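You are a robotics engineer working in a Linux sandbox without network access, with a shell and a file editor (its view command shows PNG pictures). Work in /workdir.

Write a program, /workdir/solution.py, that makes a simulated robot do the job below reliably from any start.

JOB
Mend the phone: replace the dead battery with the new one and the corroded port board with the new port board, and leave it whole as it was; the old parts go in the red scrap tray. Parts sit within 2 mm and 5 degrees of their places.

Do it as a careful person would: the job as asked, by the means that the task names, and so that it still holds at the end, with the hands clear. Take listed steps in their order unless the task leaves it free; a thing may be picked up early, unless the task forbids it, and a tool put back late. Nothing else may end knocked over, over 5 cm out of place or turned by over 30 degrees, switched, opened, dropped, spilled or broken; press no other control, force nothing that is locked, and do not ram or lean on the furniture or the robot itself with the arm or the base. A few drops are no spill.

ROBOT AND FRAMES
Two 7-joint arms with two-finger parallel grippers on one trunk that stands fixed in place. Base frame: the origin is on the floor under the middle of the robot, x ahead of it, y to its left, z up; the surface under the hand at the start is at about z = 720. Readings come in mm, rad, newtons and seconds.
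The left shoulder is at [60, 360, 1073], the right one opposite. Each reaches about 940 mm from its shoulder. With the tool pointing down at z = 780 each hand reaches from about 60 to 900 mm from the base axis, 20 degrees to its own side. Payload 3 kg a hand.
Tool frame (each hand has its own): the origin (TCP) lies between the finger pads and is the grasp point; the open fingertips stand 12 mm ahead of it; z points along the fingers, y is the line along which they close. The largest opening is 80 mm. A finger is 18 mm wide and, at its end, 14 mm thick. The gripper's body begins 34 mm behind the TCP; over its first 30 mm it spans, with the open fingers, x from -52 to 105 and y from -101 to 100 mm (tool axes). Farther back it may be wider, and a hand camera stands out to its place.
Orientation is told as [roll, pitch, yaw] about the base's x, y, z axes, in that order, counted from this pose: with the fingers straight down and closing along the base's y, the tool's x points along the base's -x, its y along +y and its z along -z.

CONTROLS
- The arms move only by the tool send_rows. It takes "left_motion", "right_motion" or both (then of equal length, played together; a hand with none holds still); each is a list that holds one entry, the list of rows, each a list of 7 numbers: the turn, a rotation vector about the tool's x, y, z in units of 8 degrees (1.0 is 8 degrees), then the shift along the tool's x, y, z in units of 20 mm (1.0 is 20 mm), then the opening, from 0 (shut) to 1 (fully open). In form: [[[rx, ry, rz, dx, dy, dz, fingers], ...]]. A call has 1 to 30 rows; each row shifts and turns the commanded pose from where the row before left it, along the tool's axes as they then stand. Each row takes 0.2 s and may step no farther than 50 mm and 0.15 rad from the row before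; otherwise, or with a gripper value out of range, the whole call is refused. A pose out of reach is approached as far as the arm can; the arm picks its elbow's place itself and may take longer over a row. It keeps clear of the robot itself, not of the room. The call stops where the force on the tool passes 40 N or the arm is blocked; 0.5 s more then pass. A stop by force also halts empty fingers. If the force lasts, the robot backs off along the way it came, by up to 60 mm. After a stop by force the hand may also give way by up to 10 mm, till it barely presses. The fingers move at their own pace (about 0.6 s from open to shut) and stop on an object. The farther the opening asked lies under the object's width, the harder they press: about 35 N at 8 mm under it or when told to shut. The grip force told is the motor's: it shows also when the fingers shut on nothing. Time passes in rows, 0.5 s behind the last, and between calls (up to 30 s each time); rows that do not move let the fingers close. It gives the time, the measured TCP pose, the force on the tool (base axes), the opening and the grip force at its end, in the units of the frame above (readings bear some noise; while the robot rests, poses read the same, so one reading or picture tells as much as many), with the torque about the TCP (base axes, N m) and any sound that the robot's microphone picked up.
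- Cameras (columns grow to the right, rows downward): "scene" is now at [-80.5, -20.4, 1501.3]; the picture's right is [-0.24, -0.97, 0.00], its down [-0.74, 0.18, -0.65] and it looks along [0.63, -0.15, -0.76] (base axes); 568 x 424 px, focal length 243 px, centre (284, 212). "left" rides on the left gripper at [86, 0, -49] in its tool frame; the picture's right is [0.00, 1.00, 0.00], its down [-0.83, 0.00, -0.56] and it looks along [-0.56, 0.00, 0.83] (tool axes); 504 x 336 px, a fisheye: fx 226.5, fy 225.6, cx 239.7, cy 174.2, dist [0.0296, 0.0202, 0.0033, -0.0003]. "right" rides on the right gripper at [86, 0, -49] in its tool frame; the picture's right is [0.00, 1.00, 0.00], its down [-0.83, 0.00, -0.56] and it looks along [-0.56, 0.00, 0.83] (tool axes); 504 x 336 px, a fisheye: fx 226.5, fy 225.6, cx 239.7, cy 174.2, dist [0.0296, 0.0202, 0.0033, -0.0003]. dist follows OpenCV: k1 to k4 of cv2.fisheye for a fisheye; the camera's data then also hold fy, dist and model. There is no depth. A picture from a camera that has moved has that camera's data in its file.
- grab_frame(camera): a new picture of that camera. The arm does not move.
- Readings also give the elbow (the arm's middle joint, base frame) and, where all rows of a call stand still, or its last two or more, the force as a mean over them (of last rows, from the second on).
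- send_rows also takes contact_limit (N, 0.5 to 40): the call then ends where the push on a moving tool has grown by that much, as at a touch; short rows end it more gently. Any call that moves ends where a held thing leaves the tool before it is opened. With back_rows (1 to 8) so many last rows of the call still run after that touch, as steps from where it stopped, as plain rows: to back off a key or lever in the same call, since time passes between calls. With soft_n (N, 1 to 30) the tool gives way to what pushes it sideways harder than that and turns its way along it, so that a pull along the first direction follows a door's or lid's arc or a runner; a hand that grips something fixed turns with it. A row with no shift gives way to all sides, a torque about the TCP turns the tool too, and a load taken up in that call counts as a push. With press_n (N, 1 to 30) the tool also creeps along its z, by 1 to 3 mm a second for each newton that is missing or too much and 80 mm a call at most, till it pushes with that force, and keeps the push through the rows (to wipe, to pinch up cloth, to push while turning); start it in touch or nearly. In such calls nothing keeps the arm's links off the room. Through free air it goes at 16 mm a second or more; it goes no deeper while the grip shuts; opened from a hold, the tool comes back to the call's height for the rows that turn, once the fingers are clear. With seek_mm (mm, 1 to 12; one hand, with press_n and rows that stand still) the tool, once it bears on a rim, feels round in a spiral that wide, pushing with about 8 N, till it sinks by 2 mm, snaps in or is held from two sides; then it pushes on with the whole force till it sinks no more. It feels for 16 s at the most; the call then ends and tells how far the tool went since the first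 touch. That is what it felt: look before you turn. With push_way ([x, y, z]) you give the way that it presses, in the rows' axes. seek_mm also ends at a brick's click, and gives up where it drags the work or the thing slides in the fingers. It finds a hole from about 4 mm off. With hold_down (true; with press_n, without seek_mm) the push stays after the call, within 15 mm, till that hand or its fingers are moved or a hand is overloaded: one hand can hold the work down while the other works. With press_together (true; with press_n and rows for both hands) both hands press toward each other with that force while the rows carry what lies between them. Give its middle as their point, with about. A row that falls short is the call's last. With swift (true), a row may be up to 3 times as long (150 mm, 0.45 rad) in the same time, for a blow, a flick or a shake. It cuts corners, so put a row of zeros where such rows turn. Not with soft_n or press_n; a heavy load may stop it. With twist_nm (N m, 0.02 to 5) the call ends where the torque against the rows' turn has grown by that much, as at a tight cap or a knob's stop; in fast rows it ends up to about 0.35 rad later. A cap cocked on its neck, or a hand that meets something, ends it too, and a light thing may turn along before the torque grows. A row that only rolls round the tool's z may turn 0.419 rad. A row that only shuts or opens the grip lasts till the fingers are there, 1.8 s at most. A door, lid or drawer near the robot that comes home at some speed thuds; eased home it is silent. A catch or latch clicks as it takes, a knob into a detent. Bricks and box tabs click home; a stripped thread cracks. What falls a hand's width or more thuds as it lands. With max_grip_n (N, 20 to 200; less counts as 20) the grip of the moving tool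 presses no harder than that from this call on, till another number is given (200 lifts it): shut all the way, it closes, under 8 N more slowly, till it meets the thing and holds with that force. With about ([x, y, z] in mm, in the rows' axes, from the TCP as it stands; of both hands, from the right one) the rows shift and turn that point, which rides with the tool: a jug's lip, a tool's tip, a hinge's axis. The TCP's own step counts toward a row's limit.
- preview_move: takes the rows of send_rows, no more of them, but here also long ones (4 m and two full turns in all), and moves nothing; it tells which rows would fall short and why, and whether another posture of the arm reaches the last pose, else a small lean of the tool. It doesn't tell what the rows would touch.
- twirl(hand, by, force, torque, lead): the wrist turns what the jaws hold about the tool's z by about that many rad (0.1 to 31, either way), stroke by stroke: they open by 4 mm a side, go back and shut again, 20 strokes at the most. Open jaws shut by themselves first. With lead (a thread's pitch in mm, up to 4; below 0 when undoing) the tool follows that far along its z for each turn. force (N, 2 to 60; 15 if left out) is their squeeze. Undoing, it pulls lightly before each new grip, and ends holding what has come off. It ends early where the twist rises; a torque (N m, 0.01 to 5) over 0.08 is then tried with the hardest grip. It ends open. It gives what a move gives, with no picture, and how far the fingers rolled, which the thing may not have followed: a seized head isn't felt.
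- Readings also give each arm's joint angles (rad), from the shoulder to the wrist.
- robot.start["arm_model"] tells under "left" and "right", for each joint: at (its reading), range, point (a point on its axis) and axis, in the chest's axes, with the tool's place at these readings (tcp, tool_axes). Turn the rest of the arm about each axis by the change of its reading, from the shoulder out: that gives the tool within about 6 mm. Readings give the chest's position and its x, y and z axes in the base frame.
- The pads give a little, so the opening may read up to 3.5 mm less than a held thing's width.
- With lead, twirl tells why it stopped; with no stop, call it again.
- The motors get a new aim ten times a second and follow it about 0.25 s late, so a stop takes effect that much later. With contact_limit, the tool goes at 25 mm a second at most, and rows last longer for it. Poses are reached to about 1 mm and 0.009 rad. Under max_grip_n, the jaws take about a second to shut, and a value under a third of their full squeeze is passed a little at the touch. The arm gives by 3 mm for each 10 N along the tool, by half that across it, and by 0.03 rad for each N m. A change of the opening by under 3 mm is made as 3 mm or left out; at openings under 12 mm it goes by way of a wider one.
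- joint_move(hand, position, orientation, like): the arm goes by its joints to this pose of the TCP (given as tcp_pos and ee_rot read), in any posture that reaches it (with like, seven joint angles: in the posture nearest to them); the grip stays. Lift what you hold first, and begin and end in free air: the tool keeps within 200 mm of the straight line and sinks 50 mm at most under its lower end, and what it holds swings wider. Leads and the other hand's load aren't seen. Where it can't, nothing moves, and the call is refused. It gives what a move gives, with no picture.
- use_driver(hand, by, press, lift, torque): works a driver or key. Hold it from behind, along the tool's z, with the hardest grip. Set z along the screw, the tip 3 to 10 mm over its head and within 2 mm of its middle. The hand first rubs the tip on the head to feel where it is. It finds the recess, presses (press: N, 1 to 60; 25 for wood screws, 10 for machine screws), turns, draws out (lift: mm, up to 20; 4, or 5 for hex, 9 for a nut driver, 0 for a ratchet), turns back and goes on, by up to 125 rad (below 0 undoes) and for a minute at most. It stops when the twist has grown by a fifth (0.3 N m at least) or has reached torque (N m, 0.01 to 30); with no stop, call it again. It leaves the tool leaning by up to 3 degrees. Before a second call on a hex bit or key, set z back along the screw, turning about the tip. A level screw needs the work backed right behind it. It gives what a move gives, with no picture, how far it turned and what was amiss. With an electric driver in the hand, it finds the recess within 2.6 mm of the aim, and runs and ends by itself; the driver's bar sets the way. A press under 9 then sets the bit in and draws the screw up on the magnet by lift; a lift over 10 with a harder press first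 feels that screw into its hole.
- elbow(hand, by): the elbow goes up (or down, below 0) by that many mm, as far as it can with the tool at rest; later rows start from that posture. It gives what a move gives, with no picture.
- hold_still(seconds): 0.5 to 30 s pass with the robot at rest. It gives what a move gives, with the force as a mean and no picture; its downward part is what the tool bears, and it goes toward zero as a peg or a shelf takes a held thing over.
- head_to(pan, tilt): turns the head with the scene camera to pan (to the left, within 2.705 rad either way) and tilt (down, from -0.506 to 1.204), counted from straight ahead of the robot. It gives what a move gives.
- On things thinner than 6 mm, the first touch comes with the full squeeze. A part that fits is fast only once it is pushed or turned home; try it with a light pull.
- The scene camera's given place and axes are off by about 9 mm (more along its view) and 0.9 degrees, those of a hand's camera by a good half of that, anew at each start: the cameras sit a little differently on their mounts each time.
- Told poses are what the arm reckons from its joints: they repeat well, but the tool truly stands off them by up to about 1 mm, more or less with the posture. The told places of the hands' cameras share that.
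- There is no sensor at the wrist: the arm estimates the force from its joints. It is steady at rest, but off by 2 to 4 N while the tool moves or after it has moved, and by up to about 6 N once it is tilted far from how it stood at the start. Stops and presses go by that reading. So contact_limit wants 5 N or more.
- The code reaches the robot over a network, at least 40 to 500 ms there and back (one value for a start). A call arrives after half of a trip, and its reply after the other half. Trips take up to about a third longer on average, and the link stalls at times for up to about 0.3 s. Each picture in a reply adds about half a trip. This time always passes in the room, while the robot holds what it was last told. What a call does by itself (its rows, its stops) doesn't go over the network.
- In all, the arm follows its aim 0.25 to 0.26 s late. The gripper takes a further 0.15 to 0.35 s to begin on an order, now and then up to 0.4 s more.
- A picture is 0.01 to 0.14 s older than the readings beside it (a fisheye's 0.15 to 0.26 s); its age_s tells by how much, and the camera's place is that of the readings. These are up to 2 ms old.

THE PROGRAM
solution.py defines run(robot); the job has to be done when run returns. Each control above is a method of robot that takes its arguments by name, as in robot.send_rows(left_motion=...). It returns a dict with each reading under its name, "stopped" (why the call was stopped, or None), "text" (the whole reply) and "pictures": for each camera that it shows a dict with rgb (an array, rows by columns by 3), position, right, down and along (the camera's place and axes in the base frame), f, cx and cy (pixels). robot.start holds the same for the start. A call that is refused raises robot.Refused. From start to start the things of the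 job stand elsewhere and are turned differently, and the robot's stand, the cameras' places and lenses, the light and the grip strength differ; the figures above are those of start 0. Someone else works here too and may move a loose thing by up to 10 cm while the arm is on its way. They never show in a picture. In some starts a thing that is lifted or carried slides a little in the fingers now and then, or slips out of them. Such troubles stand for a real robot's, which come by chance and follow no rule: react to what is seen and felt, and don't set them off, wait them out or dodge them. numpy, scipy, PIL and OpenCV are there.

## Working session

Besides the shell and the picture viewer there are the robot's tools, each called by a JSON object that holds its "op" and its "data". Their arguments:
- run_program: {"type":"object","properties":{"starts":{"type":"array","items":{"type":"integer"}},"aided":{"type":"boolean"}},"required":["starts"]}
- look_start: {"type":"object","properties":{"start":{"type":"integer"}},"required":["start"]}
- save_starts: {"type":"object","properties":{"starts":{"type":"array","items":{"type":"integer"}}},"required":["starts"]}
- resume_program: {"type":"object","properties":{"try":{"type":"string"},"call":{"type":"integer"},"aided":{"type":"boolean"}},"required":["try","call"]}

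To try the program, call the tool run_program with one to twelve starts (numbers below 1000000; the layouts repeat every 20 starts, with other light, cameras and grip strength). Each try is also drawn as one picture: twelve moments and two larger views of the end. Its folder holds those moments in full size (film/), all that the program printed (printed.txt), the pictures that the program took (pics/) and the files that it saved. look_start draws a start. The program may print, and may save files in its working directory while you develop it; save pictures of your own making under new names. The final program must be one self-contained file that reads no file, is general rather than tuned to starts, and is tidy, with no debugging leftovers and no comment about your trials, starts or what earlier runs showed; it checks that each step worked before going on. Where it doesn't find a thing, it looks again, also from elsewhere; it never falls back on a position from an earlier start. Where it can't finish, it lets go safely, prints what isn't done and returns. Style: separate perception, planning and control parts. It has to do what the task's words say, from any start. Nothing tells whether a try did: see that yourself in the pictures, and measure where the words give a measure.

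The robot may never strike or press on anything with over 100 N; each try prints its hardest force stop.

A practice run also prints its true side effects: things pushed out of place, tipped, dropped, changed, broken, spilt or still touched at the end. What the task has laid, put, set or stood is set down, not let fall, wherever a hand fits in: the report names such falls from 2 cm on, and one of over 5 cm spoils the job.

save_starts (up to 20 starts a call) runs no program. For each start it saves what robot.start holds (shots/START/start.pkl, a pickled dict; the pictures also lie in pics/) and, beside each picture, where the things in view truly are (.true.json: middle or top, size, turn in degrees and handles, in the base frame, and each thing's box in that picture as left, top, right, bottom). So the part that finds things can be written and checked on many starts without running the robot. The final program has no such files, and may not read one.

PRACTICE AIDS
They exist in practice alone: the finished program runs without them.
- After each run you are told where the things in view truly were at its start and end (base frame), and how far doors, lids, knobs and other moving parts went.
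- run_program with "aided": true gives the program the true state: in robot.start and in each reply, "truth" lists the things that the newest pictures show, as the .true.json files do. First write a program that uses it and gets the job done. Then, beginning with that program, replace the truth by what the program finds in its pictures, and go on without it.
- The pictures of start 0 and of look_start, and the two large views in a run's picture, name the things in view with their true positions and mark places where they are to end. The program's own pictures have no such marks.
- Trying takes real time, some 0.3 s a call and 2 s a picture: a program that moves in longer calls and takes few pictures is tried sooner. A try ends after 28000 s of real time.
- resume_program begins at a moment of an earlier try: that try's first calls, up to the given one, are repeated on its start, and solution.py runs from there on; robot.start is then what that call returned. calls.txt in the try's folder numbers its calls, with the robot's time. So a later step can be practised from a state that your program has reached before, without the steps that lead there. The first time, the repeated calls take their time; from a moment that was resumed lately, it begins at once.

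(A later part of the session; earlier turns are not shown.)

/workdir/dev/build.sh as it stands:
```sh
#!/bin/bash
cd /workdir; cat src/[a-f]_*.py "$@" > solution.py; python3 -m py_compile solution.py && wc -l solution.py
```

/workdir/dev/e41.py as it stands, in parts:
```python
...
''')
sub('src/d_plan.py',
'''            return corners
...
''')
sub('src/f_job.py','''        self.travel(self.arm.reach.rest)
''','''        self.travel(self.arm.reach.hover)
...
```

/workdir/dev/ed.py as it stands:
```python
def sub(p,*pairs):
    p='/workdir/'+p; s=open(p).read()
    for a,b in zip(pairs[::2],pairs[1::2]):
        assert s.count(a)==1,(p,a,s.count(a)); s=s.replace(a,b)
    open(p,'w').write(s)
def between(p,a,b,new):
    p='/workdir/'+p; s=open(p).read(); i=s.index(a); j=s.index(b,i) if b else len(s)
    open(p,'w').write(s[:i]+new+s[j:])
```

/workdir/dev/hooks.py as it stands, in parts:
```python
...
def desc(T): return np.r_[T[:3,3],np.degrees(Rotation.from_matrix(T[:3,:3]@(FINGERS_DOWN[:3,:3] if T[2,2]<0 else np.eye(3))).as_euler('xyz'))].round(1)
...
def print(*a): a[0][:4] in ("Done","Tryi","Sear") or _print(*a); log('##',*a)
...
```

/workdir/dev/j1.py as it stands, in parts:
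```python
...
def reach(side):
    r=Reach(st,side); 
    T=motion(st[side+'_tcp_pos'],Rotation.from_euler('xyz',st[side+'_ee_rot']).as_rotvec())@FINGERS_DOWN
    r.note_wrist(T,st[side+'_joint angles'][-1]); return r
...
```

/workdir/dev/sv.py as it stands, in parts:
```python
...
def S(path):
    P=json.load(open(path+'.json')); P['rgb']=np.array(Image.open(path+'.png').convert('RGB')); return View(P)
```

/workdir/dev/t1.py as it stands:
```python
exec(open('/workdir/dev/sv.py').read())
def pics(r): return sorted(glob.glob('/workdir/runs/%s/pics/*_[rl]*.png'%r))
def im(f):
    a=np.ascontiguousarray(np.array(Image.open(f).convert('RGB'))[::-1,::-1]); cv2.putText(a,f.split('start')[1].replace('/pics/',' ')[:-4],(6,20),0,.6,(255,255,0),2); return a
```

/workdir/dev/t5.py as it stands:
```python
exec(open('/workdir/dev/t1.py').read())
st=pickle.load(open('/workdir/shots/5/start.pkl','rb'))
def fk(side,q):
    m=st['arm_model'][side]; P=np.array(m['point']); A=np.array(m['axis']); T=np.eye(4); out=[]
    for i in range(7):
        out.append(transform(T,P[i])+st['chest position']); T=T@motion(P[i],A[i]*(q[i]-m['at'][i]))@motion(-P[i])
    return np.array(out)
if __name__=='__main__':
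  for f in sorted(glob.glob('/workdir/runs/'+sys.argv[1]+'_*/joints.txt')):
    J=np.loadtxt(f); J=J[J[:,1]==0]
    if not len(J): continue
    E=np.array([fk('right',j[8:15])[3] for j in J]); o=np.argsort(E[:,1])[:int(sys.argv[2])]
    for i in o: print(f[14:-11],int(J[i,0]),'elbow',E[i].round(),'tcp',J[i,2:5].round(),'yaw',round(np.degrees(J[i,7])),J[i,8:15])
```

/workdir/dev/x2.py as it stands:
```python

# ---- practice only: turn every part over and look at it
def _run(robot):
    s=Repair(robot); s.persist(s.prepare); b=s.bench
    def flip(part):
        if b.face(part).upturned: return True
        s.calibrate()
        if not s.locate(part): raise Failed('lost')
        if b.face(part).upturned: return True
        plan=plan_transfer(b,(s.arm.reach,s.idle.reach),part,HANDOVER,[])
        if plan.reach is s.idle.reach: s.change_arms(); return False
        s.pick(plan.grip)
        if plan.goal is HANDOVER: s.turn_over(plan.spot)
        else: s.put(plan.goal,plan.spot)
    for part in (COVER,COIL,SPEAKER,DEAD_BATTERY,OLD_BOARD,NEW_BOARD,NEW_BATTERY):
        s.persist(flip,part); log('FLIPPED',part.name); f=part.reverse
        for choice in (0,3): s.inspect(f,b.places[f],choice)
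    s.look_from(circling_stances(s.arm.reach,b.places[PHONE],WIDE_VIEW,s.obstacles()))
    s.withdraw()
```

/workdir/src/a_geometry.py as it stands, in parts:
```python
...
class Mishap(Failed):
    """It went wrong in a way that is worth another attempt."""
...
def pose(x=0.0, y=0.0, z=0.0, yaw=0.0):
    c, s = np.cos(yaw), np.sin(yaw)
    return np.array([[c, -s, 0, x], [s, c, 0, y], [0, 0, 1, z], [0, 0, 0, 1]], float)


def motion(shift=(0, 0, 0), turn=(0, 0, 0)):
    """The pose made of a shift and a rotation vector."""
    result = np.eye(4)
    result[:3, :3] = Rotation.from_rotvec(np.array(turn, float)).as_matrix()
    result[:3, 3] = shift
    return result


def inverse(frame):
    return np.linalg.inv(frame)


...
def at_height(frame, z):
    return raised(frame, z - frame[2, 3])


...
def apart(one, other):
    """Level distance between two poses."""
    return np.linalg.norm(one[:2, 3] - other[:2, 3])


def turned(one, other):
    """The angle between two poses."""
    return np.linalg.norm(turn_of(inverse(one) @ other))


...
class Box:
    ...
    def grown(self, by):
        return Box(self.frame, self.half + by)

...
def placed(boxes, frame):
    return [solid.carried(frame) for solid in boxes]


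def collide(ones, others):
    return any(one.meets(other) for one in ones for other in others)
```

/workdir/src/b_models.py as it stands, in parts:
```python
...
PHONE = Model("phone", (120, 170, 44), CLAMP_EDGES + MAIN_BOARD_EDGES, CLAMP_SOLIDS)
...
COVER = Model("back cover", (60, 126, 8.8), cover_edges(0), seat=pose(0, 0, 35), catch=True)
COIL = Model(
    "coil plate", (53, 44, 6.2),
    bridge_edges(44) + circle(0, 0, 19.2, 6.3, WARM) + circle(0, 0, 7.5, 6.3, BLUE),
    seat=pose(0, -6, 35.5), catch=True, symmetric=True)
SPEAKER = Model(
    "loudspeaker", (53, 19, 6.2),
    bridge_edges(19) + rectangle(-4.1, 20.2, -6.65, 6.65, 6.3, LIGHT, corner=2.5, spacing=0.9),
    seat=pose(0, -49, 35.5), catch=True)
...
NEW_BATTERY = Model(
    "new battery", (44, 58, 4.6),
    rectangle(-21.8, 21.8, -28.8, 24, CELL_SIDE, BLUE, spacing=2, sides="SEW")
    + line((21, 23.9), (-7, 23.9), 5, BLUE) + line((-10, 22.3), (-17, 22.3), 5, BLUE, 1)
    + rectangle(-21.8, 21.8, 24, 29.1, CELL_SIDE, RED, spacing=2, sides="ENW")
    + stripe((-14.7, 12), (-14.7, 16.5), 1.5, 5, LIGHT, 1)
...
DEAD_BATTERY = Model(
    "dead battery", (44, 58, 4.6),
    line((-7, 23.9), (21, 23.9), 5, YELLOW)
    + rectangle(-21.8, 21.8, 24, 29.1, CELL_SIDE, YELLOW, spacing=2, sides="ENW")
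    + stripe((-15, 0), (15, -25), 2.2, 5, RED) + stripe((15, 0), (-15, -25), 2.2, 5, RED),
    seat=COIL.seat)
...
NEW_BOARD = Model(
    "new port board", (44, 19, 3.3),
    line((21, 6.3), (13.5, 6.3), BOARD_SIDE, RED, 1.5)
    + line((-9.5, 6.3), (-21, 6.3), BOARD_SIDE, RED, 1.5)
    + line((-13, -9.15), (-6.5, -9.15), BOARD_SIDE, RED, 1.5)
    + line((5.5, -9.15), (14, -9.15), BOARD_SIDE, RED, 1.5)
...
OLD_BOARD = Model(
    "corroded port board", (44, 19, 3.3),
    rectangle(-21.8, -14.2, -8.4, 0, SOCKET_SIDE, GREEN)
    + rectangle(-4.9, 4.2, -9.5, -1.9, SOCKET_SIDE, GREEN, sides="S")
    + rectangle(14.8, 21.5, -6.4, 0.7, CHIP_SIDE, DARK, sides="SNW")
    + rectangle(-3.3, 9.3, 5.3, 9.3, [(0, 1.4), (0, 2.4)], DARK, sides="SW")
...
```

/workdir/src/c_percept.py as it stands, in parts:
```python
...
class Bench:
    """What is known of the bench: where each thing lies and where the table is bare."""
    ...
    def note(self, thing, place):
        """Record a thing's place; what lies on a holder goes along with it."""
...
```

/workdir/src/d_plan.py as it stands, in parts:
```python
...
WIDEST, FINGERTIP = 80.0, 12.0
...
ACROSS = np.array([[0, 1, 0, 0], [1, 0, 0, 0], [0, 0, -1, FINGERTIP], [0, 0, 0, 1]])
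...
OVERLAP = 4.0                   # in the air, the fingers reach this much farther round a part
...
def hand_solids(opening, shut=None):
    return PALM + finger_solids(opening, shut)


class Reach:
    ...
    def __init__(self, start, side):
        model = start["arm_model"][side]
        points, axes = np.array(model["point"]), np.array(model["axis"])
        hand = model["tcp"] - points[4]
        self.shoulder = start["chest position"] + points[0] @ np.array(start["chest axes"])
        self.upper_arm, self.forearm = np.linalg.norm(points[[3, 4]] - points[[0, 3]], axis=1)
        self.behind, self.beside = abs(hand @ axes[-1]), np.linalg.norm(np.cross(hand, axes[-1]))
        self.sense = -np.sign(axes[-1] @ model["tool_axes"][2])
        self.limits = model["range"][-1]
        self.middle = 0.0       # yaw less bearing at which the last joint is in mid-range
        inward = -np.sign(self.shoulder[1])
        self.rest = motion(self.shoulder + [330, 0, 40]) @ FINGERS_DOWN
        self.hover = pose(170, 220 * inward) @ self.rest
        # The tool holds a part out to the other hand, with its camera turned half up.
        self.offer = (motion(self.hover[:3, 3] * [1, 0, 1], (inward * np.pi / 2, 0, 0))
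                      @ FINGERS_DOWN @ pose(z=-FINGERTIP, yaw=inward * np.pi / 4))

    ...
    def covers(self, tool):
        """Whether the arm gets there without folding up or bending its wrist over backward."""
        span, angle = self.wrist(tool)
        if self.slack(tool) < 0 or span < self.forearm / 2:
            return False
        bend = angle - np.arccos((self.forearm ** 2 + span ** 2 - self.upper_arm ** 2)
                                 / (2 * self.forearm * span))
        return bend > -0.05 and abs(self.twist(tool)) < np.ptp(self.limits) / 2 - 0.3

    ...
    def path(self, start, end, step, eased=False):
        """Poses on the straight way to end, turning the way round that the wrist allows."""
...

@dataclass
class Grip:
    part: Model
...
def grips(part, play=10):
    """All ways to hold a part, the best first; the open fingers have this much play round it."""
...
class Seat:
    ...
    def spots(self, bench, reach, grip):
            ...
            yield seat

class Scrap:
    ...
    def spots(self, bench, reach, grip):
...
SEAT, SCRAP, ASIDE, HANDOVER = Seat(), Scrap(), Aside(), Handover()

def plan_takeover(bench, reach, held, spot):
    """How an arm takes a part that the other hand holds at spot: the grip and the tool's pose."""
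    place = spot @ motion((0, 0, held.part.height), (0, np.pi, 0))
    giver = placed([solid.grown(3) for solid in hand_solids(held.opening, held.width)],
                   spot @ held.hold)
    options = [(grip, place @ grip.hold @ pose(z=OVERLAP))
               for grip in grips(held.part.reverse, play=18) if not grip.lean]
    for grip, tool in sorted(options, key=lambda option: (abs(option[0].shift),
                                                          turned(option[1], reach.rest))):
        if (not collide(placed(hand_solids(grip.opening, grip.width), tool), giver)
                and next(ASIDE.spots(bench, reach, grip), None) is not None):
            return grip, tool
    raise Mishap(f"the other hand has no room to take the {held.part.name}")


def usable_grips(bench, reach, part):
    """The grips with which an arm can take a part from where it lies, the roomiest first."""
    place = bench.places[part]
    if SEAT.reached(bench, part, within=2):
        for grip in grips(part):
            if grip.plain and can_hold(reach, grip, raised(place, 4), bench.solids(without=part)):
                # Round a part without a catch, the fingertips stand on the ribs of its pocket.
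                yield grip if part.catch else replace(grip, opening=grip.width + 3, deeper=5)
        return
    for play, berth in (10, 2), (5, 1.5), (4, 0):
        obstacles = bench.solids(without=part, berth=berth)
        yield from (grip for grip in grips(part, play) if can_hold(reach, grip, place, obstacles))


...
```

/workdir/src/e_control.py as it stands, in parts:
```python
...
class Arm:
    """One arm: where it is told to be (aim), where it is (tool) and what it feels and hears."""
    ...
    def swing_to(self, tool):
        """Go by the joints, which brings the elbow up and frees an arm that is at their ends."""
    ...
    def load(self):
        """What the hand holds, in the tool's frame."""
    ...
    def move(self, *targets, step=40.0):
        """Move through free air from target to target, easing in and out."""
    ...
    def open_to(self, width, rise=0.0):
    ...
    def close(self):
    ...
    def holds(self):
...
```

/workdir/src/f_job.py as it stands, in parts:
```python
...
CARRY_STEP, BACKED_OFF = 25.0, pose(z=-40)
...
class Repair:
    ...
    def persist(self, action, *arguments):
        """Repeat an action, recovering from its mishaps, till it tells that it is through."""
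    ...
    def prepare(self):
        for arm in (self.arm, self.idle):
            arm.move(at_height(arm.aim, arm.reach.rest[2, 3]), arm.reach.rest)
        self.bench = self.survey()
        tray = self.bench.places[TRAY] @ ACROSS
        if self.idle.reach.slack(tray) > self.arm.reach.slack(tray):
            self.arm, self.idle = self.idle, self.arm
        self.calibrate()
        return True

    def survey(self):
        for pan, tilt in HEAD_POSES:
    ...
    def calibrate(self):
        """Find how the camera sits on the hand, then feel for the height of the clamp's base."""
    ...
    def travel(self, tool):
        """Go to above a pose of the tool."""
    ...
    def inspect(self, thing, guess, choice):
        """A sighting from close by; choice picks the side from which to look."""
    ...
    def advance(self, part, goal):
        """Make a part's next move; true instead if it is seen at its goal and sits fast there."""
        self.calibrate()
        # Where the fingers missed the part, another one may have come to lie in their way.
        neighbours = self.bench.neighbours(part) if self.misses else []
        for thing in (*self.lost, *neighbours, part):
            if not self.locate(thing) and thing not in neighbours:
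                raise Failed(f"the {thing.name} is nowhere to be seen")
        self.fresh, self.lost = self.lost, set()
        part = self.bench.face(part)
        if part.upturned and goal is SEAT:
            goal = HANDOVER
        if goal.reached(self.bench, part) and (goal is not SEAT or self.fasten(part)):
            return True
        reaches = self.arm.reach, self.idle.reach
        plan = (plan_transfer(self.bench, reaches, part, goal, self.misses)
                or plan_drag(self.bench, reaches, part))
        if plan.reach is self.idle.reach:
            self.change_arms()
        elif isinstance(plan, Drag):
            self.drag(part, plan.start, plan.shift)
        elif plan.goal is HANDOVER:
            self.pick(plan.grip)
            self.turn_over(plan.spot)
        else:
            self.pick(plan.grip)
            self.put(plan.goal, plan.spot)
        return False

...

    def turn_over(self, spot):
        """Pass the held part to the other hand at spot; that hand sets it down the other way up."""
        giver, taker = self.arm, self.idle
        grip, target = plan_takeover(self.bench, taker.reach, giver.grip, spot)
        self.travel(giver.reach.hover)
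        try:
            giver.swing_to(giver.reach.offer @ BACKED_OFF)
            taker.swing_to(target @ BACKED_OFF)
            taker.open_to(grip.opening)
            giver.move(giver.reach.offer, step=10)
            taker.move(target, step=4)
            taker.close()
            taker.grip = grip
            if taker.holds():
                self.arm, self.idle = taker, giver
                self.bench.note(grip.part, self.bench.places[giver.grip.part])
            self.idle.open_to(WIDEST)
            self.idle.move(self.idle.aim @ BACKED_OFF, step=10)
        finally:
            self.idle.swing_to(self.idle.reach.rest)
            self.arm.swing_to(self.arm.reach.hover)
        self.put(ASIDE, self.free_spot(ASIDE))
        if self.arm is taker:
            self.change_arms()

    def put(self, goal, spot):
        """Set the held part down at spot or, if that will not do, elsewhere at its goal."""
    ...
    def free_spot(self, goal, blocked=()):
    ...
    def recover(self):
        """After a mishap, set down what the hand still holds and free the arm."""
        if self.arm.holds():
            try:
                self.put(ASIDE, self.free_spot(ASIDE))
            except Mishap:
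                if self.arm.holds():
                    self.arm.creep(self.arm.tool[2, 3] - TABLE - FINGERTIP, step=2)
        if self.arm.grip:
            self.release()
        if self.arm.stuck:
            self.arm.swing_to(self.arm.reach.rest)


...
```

```bash
cd /workdir; for k in 7 10 15; do echo == $k; grep -n -E "FLIP|STOP|##|JM" runs/033_start$k/log.txt | cut -c1-230 | head -11; done; grep -m1 -A16 "JM" runs/033_start10/log.txt | cut -c1-140
```

```text
== 7
53:45 t101 l JM [ 559.6   51.8 1113.9] off [-0.34 -0.2  -0.1 ] [-1.07  0.49  1.44  2.23  1.45  1.    0.01] [ 207.  459. 1347.] o59.4 
55:46 t104 r JM [ 579.3  -42.3 1093.4] off [-0.24  0.5  -0.1 ] [-0.91  0.54  1.29  2.16  1.44  0.98 -0.02] [ 234. -454. 1333.] o80.0 
63:53 t121 l JM [ 522.2   40.9 1120.6] off [ 132.26 -319.18    6.6 ] [-0.89  0.16  1.24  2.08  1.03  1.28 -0.33] [ 168.  370. 1381.] o80.0 STOP stopped (right hand): the force on the tool passed its limit at 48 N (the readings are
65:## Trying again: the left hand was stopped (right hand): the force on the tool passed its limit at 48 N (the readings are from after the stop); the commanded pose is now the measured one.
79:FLIPPED back cover
127:## Trying again: the right hand fell short of its aim.
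128:102 t218 r JM [ 389.5 -360.1 1114.3] off [-0.16 -0.18 -0.3 ] [-0.05 -0.73  0.04  2.62  0.03  1.25 -0.03] [ -89. -349. 1363.] o80.0 
131:## Trying again: the right hand fell short of its aim.
132:105 t233 r JM [ 390.5 -359.8 1114.2] off [ 0.84  0.12 -0.4 ] [-0.05 -0.73  0.05  2.62  0.03  1.25 -0.03] [ -88. -348. 1364.] o80.0 
135:## Trying again: the right hand fell short of its aim.
136:108 t248 r JM [ 389.7 -359.9 1114.8] off [0.04 0.02 0.2 ] [-0.06 -0.73  0.05  2.62  0.03  1.25 -0.03] [ -89. -348. 1363.] o80.0 
== 10
50:42 t88 r JM [ 559.6  -51.9 1114.3] off [-0.54  0.1   0.3 ] [-1.08  0.48  1.44  2.23  1.45  0.99  0.01] [ 206. -459. 1348.] o59.6 
52:43 t91 l JM [ 579.4   42.7 1093.6] off [-0.34 -0.1   0.2 ] [-0.91  0.53  1.29  2.16  1.44  0.98 -0.02] [ 233.  454. 1334.] o79.9 
60:50 t108 r JM [ 390.4 -360.2 1114.4] off [ 0.26 -0.22  0.4 ] [-0.06 -0.73  0.05  2.62  0.04  1.25 -0.04] [ -88. -347. 1364.] o79.6 
61:51 t111 l JM [ 559.8  140.2 1112.8] off [-0.06  0.18 -0.2 ] [ 0.23 -0.03  0.18  2.    0.01  1.18  0.41] [ 126.  329. 1391.] o59.8 
76:60 t141 l JM [ 389.7  359.8 1113.2] off [-0.16 -0.22  0.2 ] [ 0.02 -0.73 -0.02  2.62 -0.01  1.25  0.01] [ -89.  365. 1364.] o77.8 
77:FLIPPED back cover
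109:86 t189 r JM [ 560.4  -52.2 1114.1] off [ 0.26 -0.2   0.1 ] [-1.07  0.48  1.44  2.23  1.45  1.    0.01] [ 206. -459. 1348.] o52.4 
111:87 t193 l JM [ 560.3   45.8 1112.8] off [ 0.16  0.4  -0.2 ] [-1.09  1.09  1.64  2.28  0.91  0.49 -1.34] [ 261.  569. 1223.] o77.8 
120:94 t210 r JM [ 389.9 -359.9 1114.2] off [-0.24  0.08  0.2 ] [-0.06 -0.73  0.05  2.62  0.04  1.25 -0.03] [ -89. -347. 1364.] o79.9 
121:95 t215 l JM [ 560.   140.2 1113. ] off [0.14 0.18 0.  ] [ 0.24 -0.04  0.18  2.    0.01  1.17  0.41] [ 125.  330. 1392.] o43.0 
132:102 t238 l JM [ 389.4  359.6 1113.4] off [-0.46 -0.42  0.4 ] [ 0.04 -0.73 -0.03  2.62 -0.02  1.25  0.02] [ -89.  368. 1364.] o62.1 
== 15
50:42 t86 r JM [ 551.7  -37.1 1100. ] off [ -8.2  14.9 -13.9] [-0.96  0.45  1.34  2.2   1.37  1.04  0.06] [ 213. -440. 1350.] o59.4 STOP stopped (right hand): the arm was blocked (forearm on something outside); the commanded pose 
52:43 t87 l JM [ 389.5  360.  1112.8] off [-0.4  0.1 -0.2] [ 0.04 -0.73 -0.03  2.62 -0.02  1.25  0.02] [ -89.  368. 1364.] o80.1 
53:44 t90 r JM [ 559.7 -140.3 1113.9] off [-0.2 -0.2  0. ] [ 0.04 -0.04  0.37  2.    0.01  1.18  0.4 ] [ 124. -328. 1392.] o59.4 
55:## Trying again: the right hand was stopped (right hand): the arm was blocked (forearm on something outside); the commanded pose is now the measured one.
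81:63 t132 r JM [ 546.4  -29.  1105. ] off [-13.5  23.   -8.9] [-0.98  0.46  1.38  2.19  1.35  1.02  0.08] [ 213. -441. 1350.] o59.4 STOP stopped (right hand): the arm was blocked (forearm on something outside); the commanded pose
83:64 t133 l JM [ 389.7  360.3 1112.8] off [-0.2  0.4 -0.2] [ 0.04 -0.73 -0.03  2.62 -0.02  1.25  0.02] [ -89.  368. 1364.] o80.1 
84:65 t136 r JM [ 551.7  -93.8 1083.9] off [ -8.2  46.3 -30. ] [0.23 0.07 0.21 1.94 0.2  1.22 0.34] [ 157. -320. 1382.] o42.7 STOP stopped (right hand): the held thing left the tool; the commanded pose is now the measured one
86:## Trying again: the right hand was stopped (right hand): the held thing left the tool; the commanded pose is now the measured one.
104:79 t163 r JM [ 564.2  -51.8 1089.8] off [  4.3   0.2 -24.1] [-0.93  0.39  1.27  2.19  1.4   1.05  0.05] [ 209. -429. 1355.] o59.6 STOP stopped (right hand): the arm was blocked (forearm on something outside); the commanded pos
106:80 t164 l JM [ 389.8  359.8 1112.7] off [-0.1 -0.1 -0.3] [ 0.04 -0.73 -0.03  2.62 -0.02  1.25  0.02] [ -89.  368. 1364.] o80.1 
107:81 t167 r JM [ 559.9 -140.  1114.1] off [0.  0.1 0.2] [ 0.26 -0.03  0.16  2.    0.01  1.18  0.41] [ 125. -330. 1392.] o59.4 
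42 t88 r JM [ 559.6  -51.9 1114.3] off [-0.54  0.1   0.3 ] [-1.08  0.48  1.44  2.23  1.45  0.99  0.01] [ 206. -459. 1348.] o59.6 
   truth back cover [ 560.  -42. 1114.    0.   90.]
43 t91 l JM [ 579.4   42.7 1093.6] off [-0.34 -0.1   0.2 ] [-0.91  0.53  1.29  2.16  1.44  0.98 -0.02] [ 233.  454. 1334.] o79.9 
44 t92 l n3 [ 579.3   42.8 1093.3] [-90.2  45.1  -0.2] o79.9 g0 F[0.5 5.1 0.1]   
45 t95 r n8 [ 560.4  -12.3 1114. ] [89.9 44.9 -0.1] o59.6 g17 F[-1.1 -2.9 -1.5]   
   truth back cover [ 560.   -2. 1114.    0.   90.]
46 t99 l n17 [ 580.2    2.3 1093.2] [-90.2  45.1  -0.2] o79.9 g0 F[1.2 3.9 1. ]   
47 t101 l n4 [ 580.5    2.6 1093.7] [-90.2  45.1  -0.1] o59.8 g17 F[3.6 3.8 1.5]   
48 t102 r n3 [ 560.3  -12.3 1114. ] [89.9 45.   0. ] o79.6 g0 F[-0.8 -2.8 -1.2]   
49 t104 r n8 [ 560.1  -52.1 1114.1] [89.9 45.   0. ] o79.6 g0 F[-1.8 -2.1 -1.4]   
50 t108 r JM [ 390.4 -360.2 1114.4] off [ 0.26 -0.22  0.4 ] [-0.06 -0.73  0.05  2.62  0.04  1.25 -0.04] [ -88. -347. 1364.] o79.6 
51 t111 l JM [ 559.8  140.2 1112.8] off [-0.06  0.18 -0.2 ] [ 0.23 -0.03  0.18  2.    0.01  1.18  0.41] [ 126.  329. 1391.] o59.8 
   truth back cover [ 531.  141. 1109.  -90.  180.]
52 t118 l n30 [493.8 -18.1 801.1] [   0.     0.  -163.5] o59.8 g17 F[ 0.9 -0.5 -1.2]   
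   truth back cover [522. -10. 797. 106. 180.]
53 t120 l n8 [487.8 -33.3 770.5] [   0.     0.  -179.7] o59.8 g18 F[ 3.1  0.4 -1.5]   
   truth back cover [517. -33. 767.  90. 180.]
```

```bash
cd /workdir; sed -n 121,131p runs/033_start7/log.txt | cut -c1-160; tail -4 runs/033_start7/joints.txt; grep -B9 Traceback runs/033_start10/log.txt | cut -c1-160;  tail -3 runs/033_start10/joints.txt; cd dev; python3 g4.py | cut -c1-24 | tr '\n' ' '
```

```text
97 t207 r n2 [687.5  59.5 753.2] [  0.5   0.  179.9] o77.7 g0 F[-0.9  0.1  0.1]   
98 t210 r n28 [687.6  59.8 748.8] [ -0.1   0.  179.6] o80.0 g0 F[-0.6  0.5 -0.2] CL  touch
  HEIGHT right 1.5 [ 3.7  3.5  1.1 -0.1 -0.4  0.5]
99 t212 r n6 [665.3  83.6 806.5] [  0.4  -0.3 179.6] o80.0 g0 F[-0.7  1.4 -0.1]   
100 t213 r n3 [665.3  83.5 806.4] [  0.4  -0.3 179.6] o80.0 g0 F[-0.5  1.1 -0.1]   
101 t214 r n3 [665.3  83.5 806.5] [  0.4  -0.3 179.6] o80.0 g0 F[-0.6  1.1 -0.1]   
## Trying again: the right hand fell short of its aim.
102 t218 r JM [ 389.5 -360.1 1114.3] off [-0.16 -0.18 -0.3 ] [-0.05 -0.73  0.04  2.62  0.03  1.25 -0.03] [ -89. -349. 1363.] o80.0 
103 t227 r n30 [632.5  41.1 845. ] [  0.    0.  161.1] o80.0 g0 F[-1.2 -1.4 -0.8]   
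104 t228 r n9 [633.3  41.5 844.6] [  0.    0.  161.1] o80.0 g0 F[-1.2 -0.8 -0.4]   
## Trying again: the right hand fell short of its aim.
130 0 632.5 41.9 845.1 0.002 -0.002 2.817 2.861 -1.597 -1.592 1.484 -1.592 1.55 -1.614 1
131 0 633.3 41.7 845.1 0.002 -0.002 2.815 2.861 -1.597 -1.592 1.482 -1.593 1.548 -1.614 1
133 0 632.7 41.1 844.8 0.002 -0.003 2.814 2.859 -1.597 -1.592 1.484 -1.592 1.55 -1.613 1
134 0 633.8 41.2 845.0 0.002 -0.002 2.812 2.861 -1.597 -1.592 1.482 -1.592 1.55 -1.611 1
226 t520 l n11 [ 384.6 -274.6  740. ] [  0.    0.  -89.8] o18.4 g20 F[1.6 2.5 0.8] CL  
227 t521 l n2 [ 384.5 -274.6  740.1] [  0.    0.  -89.8] o18.4 g19 F[1.6 2.6 0.8]   
228 t526 l n22 [ 383.8 -274.6  732.1] [  0.    0.  -89.8] o18.4 g20 F[0.6 0.2 0.6] CL  touch
229 t527 l n3 [ 383.9 -274.8  732.8] [  0.    0.1 -89.8] o37.4 g0 F[1.  0.1 0.6]   
230 t533 l n26 [ 559.6  140.3 1120.4] [ 0.2 -0.1 -0.1] o37.4 g0 F[ 1.4 -0.2  0.4]   
231 t535 l JM [ 389.3  360.5 1112.9] off [-0.56  0.48 -0.1 ] [ 0.04 -0.73 -0.03  2.62 -0.02  1.25  0.02] [ -89.  368. 1364.] o37.4 
FLIPPED corroded port board
232 t542 r n30 [ 328.3 -257.3  812.6] [ -0.1   0.1 163.7] o79.9 g0 F[ 0.3 -1.   0.6]   
233 t542 r n9 [ 328.5 -257.4  810.8] [ -0.1   0.1 164.6] o79.9 g0 F[ 0.6 -1.7  0.7]   
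Traceback (most recent call last):
230 1 559.6 140.3 1120.4 0.004 -0.002 -0.002 0.26 -0.038 0.154 1.986 0.002 1.196 0.412 0
232 0 328.3 -257.3 812.6 -0.002 0.002 2.857 1.557 -0.075 -1.363 3.033 -0.534 0.141 -2.133 0
233 0 328.5 -257.4 810.8 -0.002 0.001 2.873 1.669 -0.063 -1.464 3.035 -0.503 0.127 -2.169 1
0 [ 610.  -18. -180.] ma 1 [ 560. -118. -180.] ma 2 [ 560.  -18. -180.] ma 3 [ 560.  -18. -180.] ma 4 [ 560.  -68. -180.] ma 5 [ 660.  -18. -180.] ma 6 [ 560.  -18. -180.] ma 7 [718.  60. -90.] mat [ 8 [ 610.  -18. -180.] ma 9 [ 560.  -18. -180.] ma 10 [ 660. -118. -180.] m 11 [ 560.  -68. -180.] m 12 [ 560.  -18. -180.] m 13 [ 560.  -18. -180.] m 14 [ 610.  -18. -180.] m 15 [ 560.  -18. -180.] m 16 [ 560. -118. -180.] m 17 [ 560.  -68. -180.] m 18 [ 560.  -18. -180.] m 19 [ 560.  -68. -180.] m Traceback (most recent call last):
  File "/workdir/dev/g4.py", line 20, in <module>
    save(big(load('/workdir/runs/009_start0/scene.pkl')['rgb'],2),'b')
             ~~~~^^^^^^^^^^^^^^^^^^^^^^^^^^^^^^^^^^^^^^
  File "/workdir/dev/vis.py", line 3, in load
    def load(p): return pickle.load(open(p,'rb'))
                                    ~~~~^^^^^^^^
FileNotFoundError: [Errno 2] No such file or directory: '/workdir/runs/009_start0/scene.pkl'
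```

```bash
cd /workdir; cat > dev/e42.py <<'E'
from ed import *
sub('src/d_plan.py','''        self.hover = pose(170, 220 * inward) @ self.rest
''','''        # Between rest and hover the upper arm passes the vertical, where straight moves make
        # the shoulder spin; that stretch is for joint moves.
        self.hover = pose(250, 220 * inward, -60) @ self.rest
''','span < self.forearm / 2','span < 0.56 * self.forearm')
between('src/d_plan.py','def plan_takeover','def usable_grips','')
sub('src/d_plan.py','''@dataclass
class Drag:''','''def plan_handover(bench, giver, taker, held):
    """The grip that takes a held part from its far side, and both tools' poses for that."""
    place = inverse(held.hold) @ motion((0, 0, held.part.height), (0, np.pi, 0))
    hand = [solid.grown(3) for solid in hand_solids(held.opening, held.width)]
    back, options = bench.places[PHONE] @ pose(y=400), []
    for grip in grips(held.part.reverse, play=18):
        facing = place @ grip.hold @ pose(z=OVERLAP)
        if grip.lean or collide(placed(hand_solids(grip.opening, grip.width), facing), hand):
            continue
        # Rolling a hand swings its elbow out, so the arm at the back of the bench does not.
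        if apart(giver.rest, back) < apart(taker.rest, back):
            giving, taking = giver.offer, giver.offer @ facing
        else:
            giving, taking = taker.offer @ inverse(facing), taker.offer
        turn = turned(giving, giver.hover) + turned(taking, taker.hover)
        options.append(((abs(grip.shift), grip.deeper, turn), grip, giving, taking))
    for _, grip, giving, taking in sorted(options, key=lambda option: option[0]):
        if next(ASIDE.spots(bench, taker, grip), None) is not None:
            return grip, giving, taking
    raise Mishap(f"the other hand has no room to take the {held.part.name}")


@dataclass
class Drag:''')
sub('src/f_job.py','''            self.arm, self.idle = self.idle, self.arm
        self.calibrate()
        return True
''','''            self.arm, self.idle = self.idle, self.arm
        self.arm.swing_to(self.arm.reach.hover)
        self.calibrate()
        return True
''','''        self.arm, self.idle = self.idle, self.arm
        self.calibrate()

''','''        self.arm, self.idle = self.idle, self.arm
        self.arm.swing_to(self.arm.reach.hover)
        self.calibrate()

''','''        if self.arm.stuck:
            self.arm.swing_to(self.arm.reach.rest)''','''        if self.arm.stuck:
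            self.arm.swing_to(self.arm.reach.hover)''','self.turn_over(plan.spot)','self.turn_over()')
between('src/f_job.py','    def turn_over','        self.put(ASIDE, self.free_spot(ASIDE))\n        if self.arm is taker','''    def turn_over(self):
        """Pass the held part to the other hand, which sets it down the other way up."""
        giver, taker = self.arm, self.idle
        grip, giving, taking = plan_handover(self.bench, giver.reach, taker.reach, giver.grip)
        self.travel(giver.reach.hover)
        try:
            giver.move(giving, step=CARRY_STEP)
            taker.swing_to(taker.reach.hover)
            taker.aim_opening = grip.opening
            taker.move(taking @ BACKED_OFF)
            taker.move(taking, step=4)
            taker.close()
            taker.grip = grip
            if taker.holds():
                self.arm, self.idle = taker, giver
                self.bench.note(grip.part, self.bench.places[giver.grip.part])
            self.idle.open_to(WIDEST)
            self.idle.move(self.idle.aim @ BACKED_OFF, self.idle.reach.hover)
        finally:
            self.idle.swing_to(self.idle.reach.rest)
            self.arm.move(self.arm.reach.hover, step=CARRY_STEP)
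''')
E
cd dev; python3 e42.py; cd ..; cat > dev/t6.py <<'E'
exec(open('/workdir/dev/t1.py').read())
st=pickle.load(open('/workdir/shots/5/start.pkl','rb'))
class R: start=st
arms=[Arm(R,'right'),Arm(R,'left')]
b=Bench(S('/workdir/runs/030_start605/pics/005_scene'))
def gap(A,B):
    for g in (0,3,6,10,15,20,30,40):
        if collide([a.grown(g) for a in A],B): return g
    return 99
for part in (COVER,COIL,NEW_BOARD):
  for held in [g for g in grips(part.reverse) if not g.lean and not g.deeper][:20:2]:
    o=[]
    for g,t in (arms,arms[::-1]):
        grip,G,T=plan_handover(b,g.reach,t.reach,held); load=placed(part.solids,G@inverse(held.hold))
        GS=placed(hand_solids(held.width),G)+load; TS=placed(hand_solids(grip.width),T)+load
        o+=[grip.shift,grip.width,min(gap(placed(hand_solids(grip.opening),p),GS) for p in t.reach.path(t.reach.hover,T@BACKED_OFF,10)),
         min(gap(placed(hand_solids(80),p),TS) for p in g.reach.path(G@BACKED_OFF,g.reach.hover,10)),'|']
    print(part.name,desc(held.hold@inverse(ACROSS))[[0,1,5]],*o)
E
python3 dev/t6.py
```

```text
back cover [0. 0. 0.] -0.22 60 30 20 | -0.22 60 15 30 |
back cover [ 0.   27.72  0.  ] 0 60 30 30 | 0 60 20 30 |
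back cover [ 0.   55.44  0.  ] 0 60 30 30 | 0 60 20 30 |
back cover [  0.    27.72 180.  ] 0 60 20 20 | 0 60 20 30 |
back cover [  0.    55.44 180.  ] 0 60 20 20 | 0 60 20 30 |
coil plate [0. 0. 0.] 0 44 30 30 | 0 44 30 30 |
coil plate [0.   9.68 0.  ] 0 44 30 30 | 0 44 30 30 |
coil plate [ 0.   19.36  0.  ] 0 44 30 30 | 0 44 30 30 |
coil plate [  0.     9.68 180.  ] 0 44 30 30 | 0 44 30 40 |
coil plate [  0.    19.36 180.  ] 0 44 30 30 | 0 44 30 40 |
coil plate [ 0.  0. 90.] 0 53 30 30 | 0 53 30 40 |
coil plate [-11.66   0.    90.  ] 0 53 30 30 | 0 53 30 30 |
coil plate [-23.32   0.    90.  ] 0 44 30 40 | 0 53 30 30 |
coil plate [-11.66   0.   -90.  ] 0 53 30 30 | 0 53 30 40 |
coil plate [-23.32   0.   -90.  ] 0 53 30 20 | 0 44 30 30 |
new port board [0. 0. 0.] 0 19 40 30 | 0 19 30 40 |
new port board [0.   4.18 0.  ] 0 19 40 30 | 0 19 30 40 |
new port board [0.   8.36 0.  ] 0 19 40 40 | 0 19 30 40 |
new port board [  0.     4.18 180.  ] 0 19 40 30 | 0 19 30 40 |
new port board [  0.     8.36 180.  ] 0 19 40 30 | 0 19 30 40 |
new port board [ 0.  0. 90.] 0 44 40 30 | 0 44 30 40 |
new port board [-9.68  0.   90.  ] 0 44 40 30 | 0 44 30 40 |
new port board [-19.36   0.    90.  ] -0.22 19 40 40 | -0.22 19 30 40 |
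new port board [ -9.68   0.   -90.  ] 0 44 40 30 | 0 44 30 40 |
new port board [-19.36   0.   -90.  ] 0.22 19 30 30 | 0.22 19 40 40 |
```

```bash
cd /workdir; cat > dev/e43.py <<'E'
from ed import *
sub('src/d_plan.py','pose(250, 220 * inward, -60)','pose(250, 200 * inward, -60)')
sub('src/f_job.py','''            arm.move(at_height(arm.aim, arm.reach.rest[2, 3]), arm.reach.rest)
''','''            arm.move(at_height(arm.aim, arm.reach.hover[2, 3]))
            arm.swing_to(arm.reach.rest)
''')
sub('dev/x2.py','s.turn_over(plan.spot)','s.turn_over()','(COVER,COIL,SPEAKER,DEAD_BATTERY,OLD_BOARD,NEW_BOARD,NEW_BATTERY)','(NEW_BOARD,NEW_BATTERY,COVER,COIL,SPEAKER,OLD_BOARD,DEAD_BATTERY)',
'        for choice in (0,3): s.inspect(f,b.places[f],choice)','        for choice in (0,3): s.persist(s.inspect,f,b.places[f],choice)')
E
cd dev; python3 e43.py; cd ..; dev/build.sh dev/hooks.py dev/x2.py
```

```text
1732 solution.py
```

{"op": "run_program", "data": {"starts": [7,10,15], "aided": true}}

```text
start 7: the program ran to its end; ended at 1084 s after 451 calls; force stops 0; side effects: none; picture: runs/034_start7/film.png
truly, at the start (base frame, mm): new port board middle [698.0, -151.0, 732.0], turned -85.0 degrees; new battery middle [780.0, -130.0, 732.0], turned -70.0 degrees; back cover middle [718.0, 60.0, 759.0], turned -90.0 degrees; red scrap tray top [843.0, 255.0, 724.0], turned -90.0 degrees; camera bezel middle [633.0, 460.0, 731.0], turned -78.0 degrees; camera module middle [698.0, 459.0, 734.0], turned 105.0 degrees; new parts mat middle [746.0, -138.0, 725.0], turned -76.0 degrees; clamped phone middle [727.0, 60.0, 740.0], turned -90.0 degrees; dual sim holder middle [757.0, 458.0, 731.0], turned 87.0 degrees; red scrap tray middle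 [843.0, 255.0, 734.0], turned -90.0 degrees; camera bezel middle [638.0, 552.0, 731.0], turned -108.0 degrees; ribbed drying mat middle [758.0, 505.0, 725.0], turned -90.0 degrees; charge port board middle [818.0, 459.0, 732.0], turned 78.0 degrees; camera bezel middle [695.0, 551.0, 731.0], turned 77.0 degrees; dual sim holder middle [756.0, 552.0, 731.0], turned -92.0 degrees; charge port board middle [883.0, 458.0, 732.0], turned -107.0 degrees
truly, at the end (base frame, mm): new port board middle [682.0, 179.0, 722.0], turned 90.0 degrees; new battery middle [681.0, 252.0, 722.0], turned 90.0 degrees; loudspeaker middle [610.0, -193.0, 723.0], turned 180.0 degrees; coil plate middle [574.0, 37.0, 723.0], turned 180.0 degrees; back cover middle [586.0, -84.0, 724.0], turned 0.0 degrees; dead battery middle [562.0, 204.0, 722.0], turned 180.0 degrees; corroded port board middle [610.0, 144.0, 722.0], turned -180.0 degrees; red scrap tray top [843.0, 255.0, 724.0], turned -90.0 degrees

start 10: the program ran to its end; ended at 799 s after 326 calls; force stops 0; side effects: ph cover is still touched; picture: runs/034_start10/film.png
truly, at the start (base frame, mm): new port board middle [459.0, -149.0, 732.0], turned -175.0 degrees; new battery middle [479.0, -232.0, 732.0], turned -160.0 degrees; back cover middle [660.0, -118.0, 759.0], turned -180.0 degrees; red scrap tray top [855.0, -243.0, 724.0], turned -180.0 degrees; new parts mat middle [471.0, -198.0, 725.0], turned -166.0 degrees; clamped phone middle [660.0, -127.0, 740.0], turned -180.0 degrees; leaflet middle [723.0, -439.0, 853.0], turned 180.0 degrees
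truly, at the end (base frame, mm): new port board middle [540.0, -69.0, 722.0], turned 0.0 degrees; new battery middle [469.0, -45.0, 722.0], turned 0.0 degrees; loudspeaker middle [660.0, -69.0, 759.0], turned -180.0 degrees; coil plate middle [660.0, -112.0, 759.0], turned -180.0 degrees; back cover middle [783.0, -81.0, 734.0], turned -180.0 degrees; dead battery middle [660.0, -112.0, 758.0], turned -180.0 degrees; corroded port board middle [660.0, -69.0, 757.0], turned -180.0 degrees; red scrap tray top [855.0, -243.0, 724.0], turned -180.0 degrees; clamped phone middle [660.0, -127.0, 740.0], turned -180.0 degrees; red scrap tray middle [855.0, -243.0, 734.0], turned -180.0 degrees; camera bezel middle [1060.0, -32.0, 731.0], turned -168.0 degrees; charge port board middle [1059.0, -218.0, 732.0], turned -12.0 degrees; ribbed drying mat middle [1105.0, -158.0, 725.0], turned -180.0 degrees; new parts mat middle [471.0, -198.0, 725.0], turned -166.0 degrees; charge port board middle [1059.0, -283.0, 732.0], turned 163.0 degrees; leaflet middle [723.0, -439.0, 853.0], turned 180.0 degrees
CRASH Failed('12 attempts were not enough')

start 15: the program ran to its end; ended at 1029 s after 447 calls; force stops 1, the hardest at 40 N; side effects: ph board old was dropped, not set down; picture: runs/034_start15/film.png
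truly, at the start (base frame, mm): new port board middle [388.0, -52.0, 732.0], turned 163.0 degrees; new battery middle [375.0, -136.0, 732.0], turned 178.0 degrees; back cover middle [560.0, -18.0, 759.0], turned -180.0 degrees; red scrap tray top [755.0, -143.0, 724.0], turned -180.0 degrees; leaflet middle [580.0, -379.0, 853.0], turned -179.0 degrees; new parts mat middle [380.0, -101.0, 725.0], turned 172.0 degrees; clamped phone middle [560.0, -27.0, 740.0], turned -180.0 degrees; red scrap tray middle [755.0, -143.0, 734.0], turned -180.0 degrees; camera bezel middle [960.0, 67.0, 731.0], turned -168.0 degrees; camera module middle [959.0, 2.0, 734.0], turned 15.0 degrees
truly, at the end (base frame, mm):
```

```bash
cd /workdir; for k in 7 10 15; do echo == $k; grep -n -E "FLIP|STOP|##" runs/034_start$k/log.txt | cut -c1-200 | head -14; done; python3 dev/t5.py 034 2; grep -m1 -B12 "## Try" runs/034_start10/log.txt | cut -c1-140
```

```text
== 7
94:## Trying again: the new port board is not held; the fingers are 0 mm apart.
146:FLIPPED new port board
191:159 t348 r n30 [ 680.2 -151.3  975.9] [ 0.1 -0.1 58.3] o28.3 g0 F[-0.6  1.4 -1.1]  thud STOP stopped in row 28 (right hand): the held thing left the tool; the commanded pose is now the measured on
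193:## Trying again: the right hand was stopped in row 28 (right hand): the held thing left the tool; the commanded pose is now the measured one.
241:FLIPPED new battery
300:FLIPPED back cover
359:FLIPPED coil plate
416:FLIPPED loudspeaker
473:FLIPPED corroded port board
537:FLIPPED dead battery
== 10
85:FLIPPED new port board
147:FLIPPED new battery
176:## Trying again: the other hand has no room to take the back cover.
200:## Trying again: the other hand has no room to take the back cover.
224:## Trying again: the other hand has no room to take the back cover.
248:## Trying again: the other hand has no room to take the back cover.
272:## Trying again: the other hand has no room to take the back cover.
296:## Trying again: the other hand has no room to take the back cover.
320:## Trying again: the other hand has no room to take the back cover.
344:## Trying again: the other hand has no room to take the back cover.
368:## Trying again: the other hand has no room to take the back cover.
392:## Trying again: the other hand has no room to take the back cover.
416:## Trying again: the other hand has no room to take the back cover.
441:## Trying again: the other hand has no room to take the back cover.
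== 15
86:FLIPPED new port board
142:113 t253 l n22 [367.7  54.5 732.4] [ 0.  -0.1  0. ] o57.4 g16 F[-1.   2.   0.3] CL  STOP stopped in row 15 (left hand): the force on the tool passed its limit at 40 N (the readings are from after 
148:FLIPPED new battery
196:FLIPPED back cover
242:FLIPPED coil plate
288:FLIPPED loudspeaker
319:269 t600 r n21 [ 640.3  -65.9 1056. ] [52.9 28.7 -9.8] o38.1 g0 F[-1.1 -3.4  1.2]  thud STOP stopped in row 12 (right hand): the held thing left the tool; the commanded pose is now the measured on
322:## Trying again: the right hand was stopped in row 12 (right hand): the held thing left the tool; the commanded pose is now the measured one.
339:## Searching for the corroded port board.
475:FLIPPED corroded port board
508:FLIPPED dead battery
034_start10 26 elbow [ 333. -363. 1253.] tcp [ 683. -144.  827.] yaw -150 [-0.17  0.76  0.57  1.75 -0.55  0.79 -3.01]
034_start10 27 elbow [ 333. -363. 1253.] tcp [ 683. -144.  827.] yaw -150 [-0.17  0.76  0.57  1.75 -0.55  0.79 -3.01]
034_start15 323 elbow [ 314. -369. 1278.] tcp [ 671. -125.  884.] yaw 180 [-0.25  0.68  0.7   1.77 -0.56  0.89 -2.44]
034_start15 324 elbow [ 314. -369. 1278.] tcp [ 671. -125.  884.] yaw 180 [-0.25  0.68  0.7   1.77 -0.56  0.89 -2.44]
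034_start7 86 elbow [ 322. -377. 1267.] tcp [ 638. -186.  788.] yaw -174 [-0.22  0.7   0.5   1.97 -0.57  0.61 -2.58]
034_start7 87 elbow [ 322. -377. 1267.] tcp [ 638. -186.  788.] yaw -174 [-0.22  0.7   0.5   1.97 -0.57  0.61 -2.58]
131 pic right
132 t287 r n6 [ 631.9 -100.6  827.6] [ 0.1  0.1 90.1] o79.9 g0 F[ 1.4  0.2 -0.3]   
133 t288 r n1 [ 632.  -100.5  827.6] [ 0.1  0.1 90.1] o79.9 g0 F[ 1.4  0.2 -0.2]   
134 pic right
  SPOT 134 back cover 0.97 [ 660.1 -117.7  755.     0.     0.   179.8] vs guess [-0.2  0.1  0.  -0.1] seat [-0.2 -0.1  0.   0.   0.  -0.1] 0
  PLAN back cover Handover [0.  0.  1.8 0.  0.  0. ] 0.0 10 [ 640.1    1.8 1053.    90.   -45.     0. ] 0.0s
135 t290 r n5 [ 659.8 -117.7  776.7] [ 0.1  0.1 90.1] o70.0 g0 F[-0.4 -1.3  0. ]   
136 t291 r n2 [ 660.  -117.7  776.8] [ 0.1  0.1 90.1] o70.0 g0 F[-0.4 -1.3  0.1]   
137 t294 r n12 [ 660.  -117.8  769.8] [ 0.1  0.1 90.1] o70.0 g0 F[ 0.  -1.4  0.5] CL  
138 t296 r n4 [ 660.  -117.8  769.8] [ 0.1  0.1 89.6] o59.6 g19 F[-0.1 -1.4  0.6]   
139 t297 r n5 [ 659.9 -117.5  779. ] [ 0.1  0.1 89.6] o59.6 g19 F[-0.6 -0.9  0.4]  pop 
   truth back cover [ 660. -118.  768. -180.    0.]
## Trying again: the other hand has no room to take the back cover.
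```

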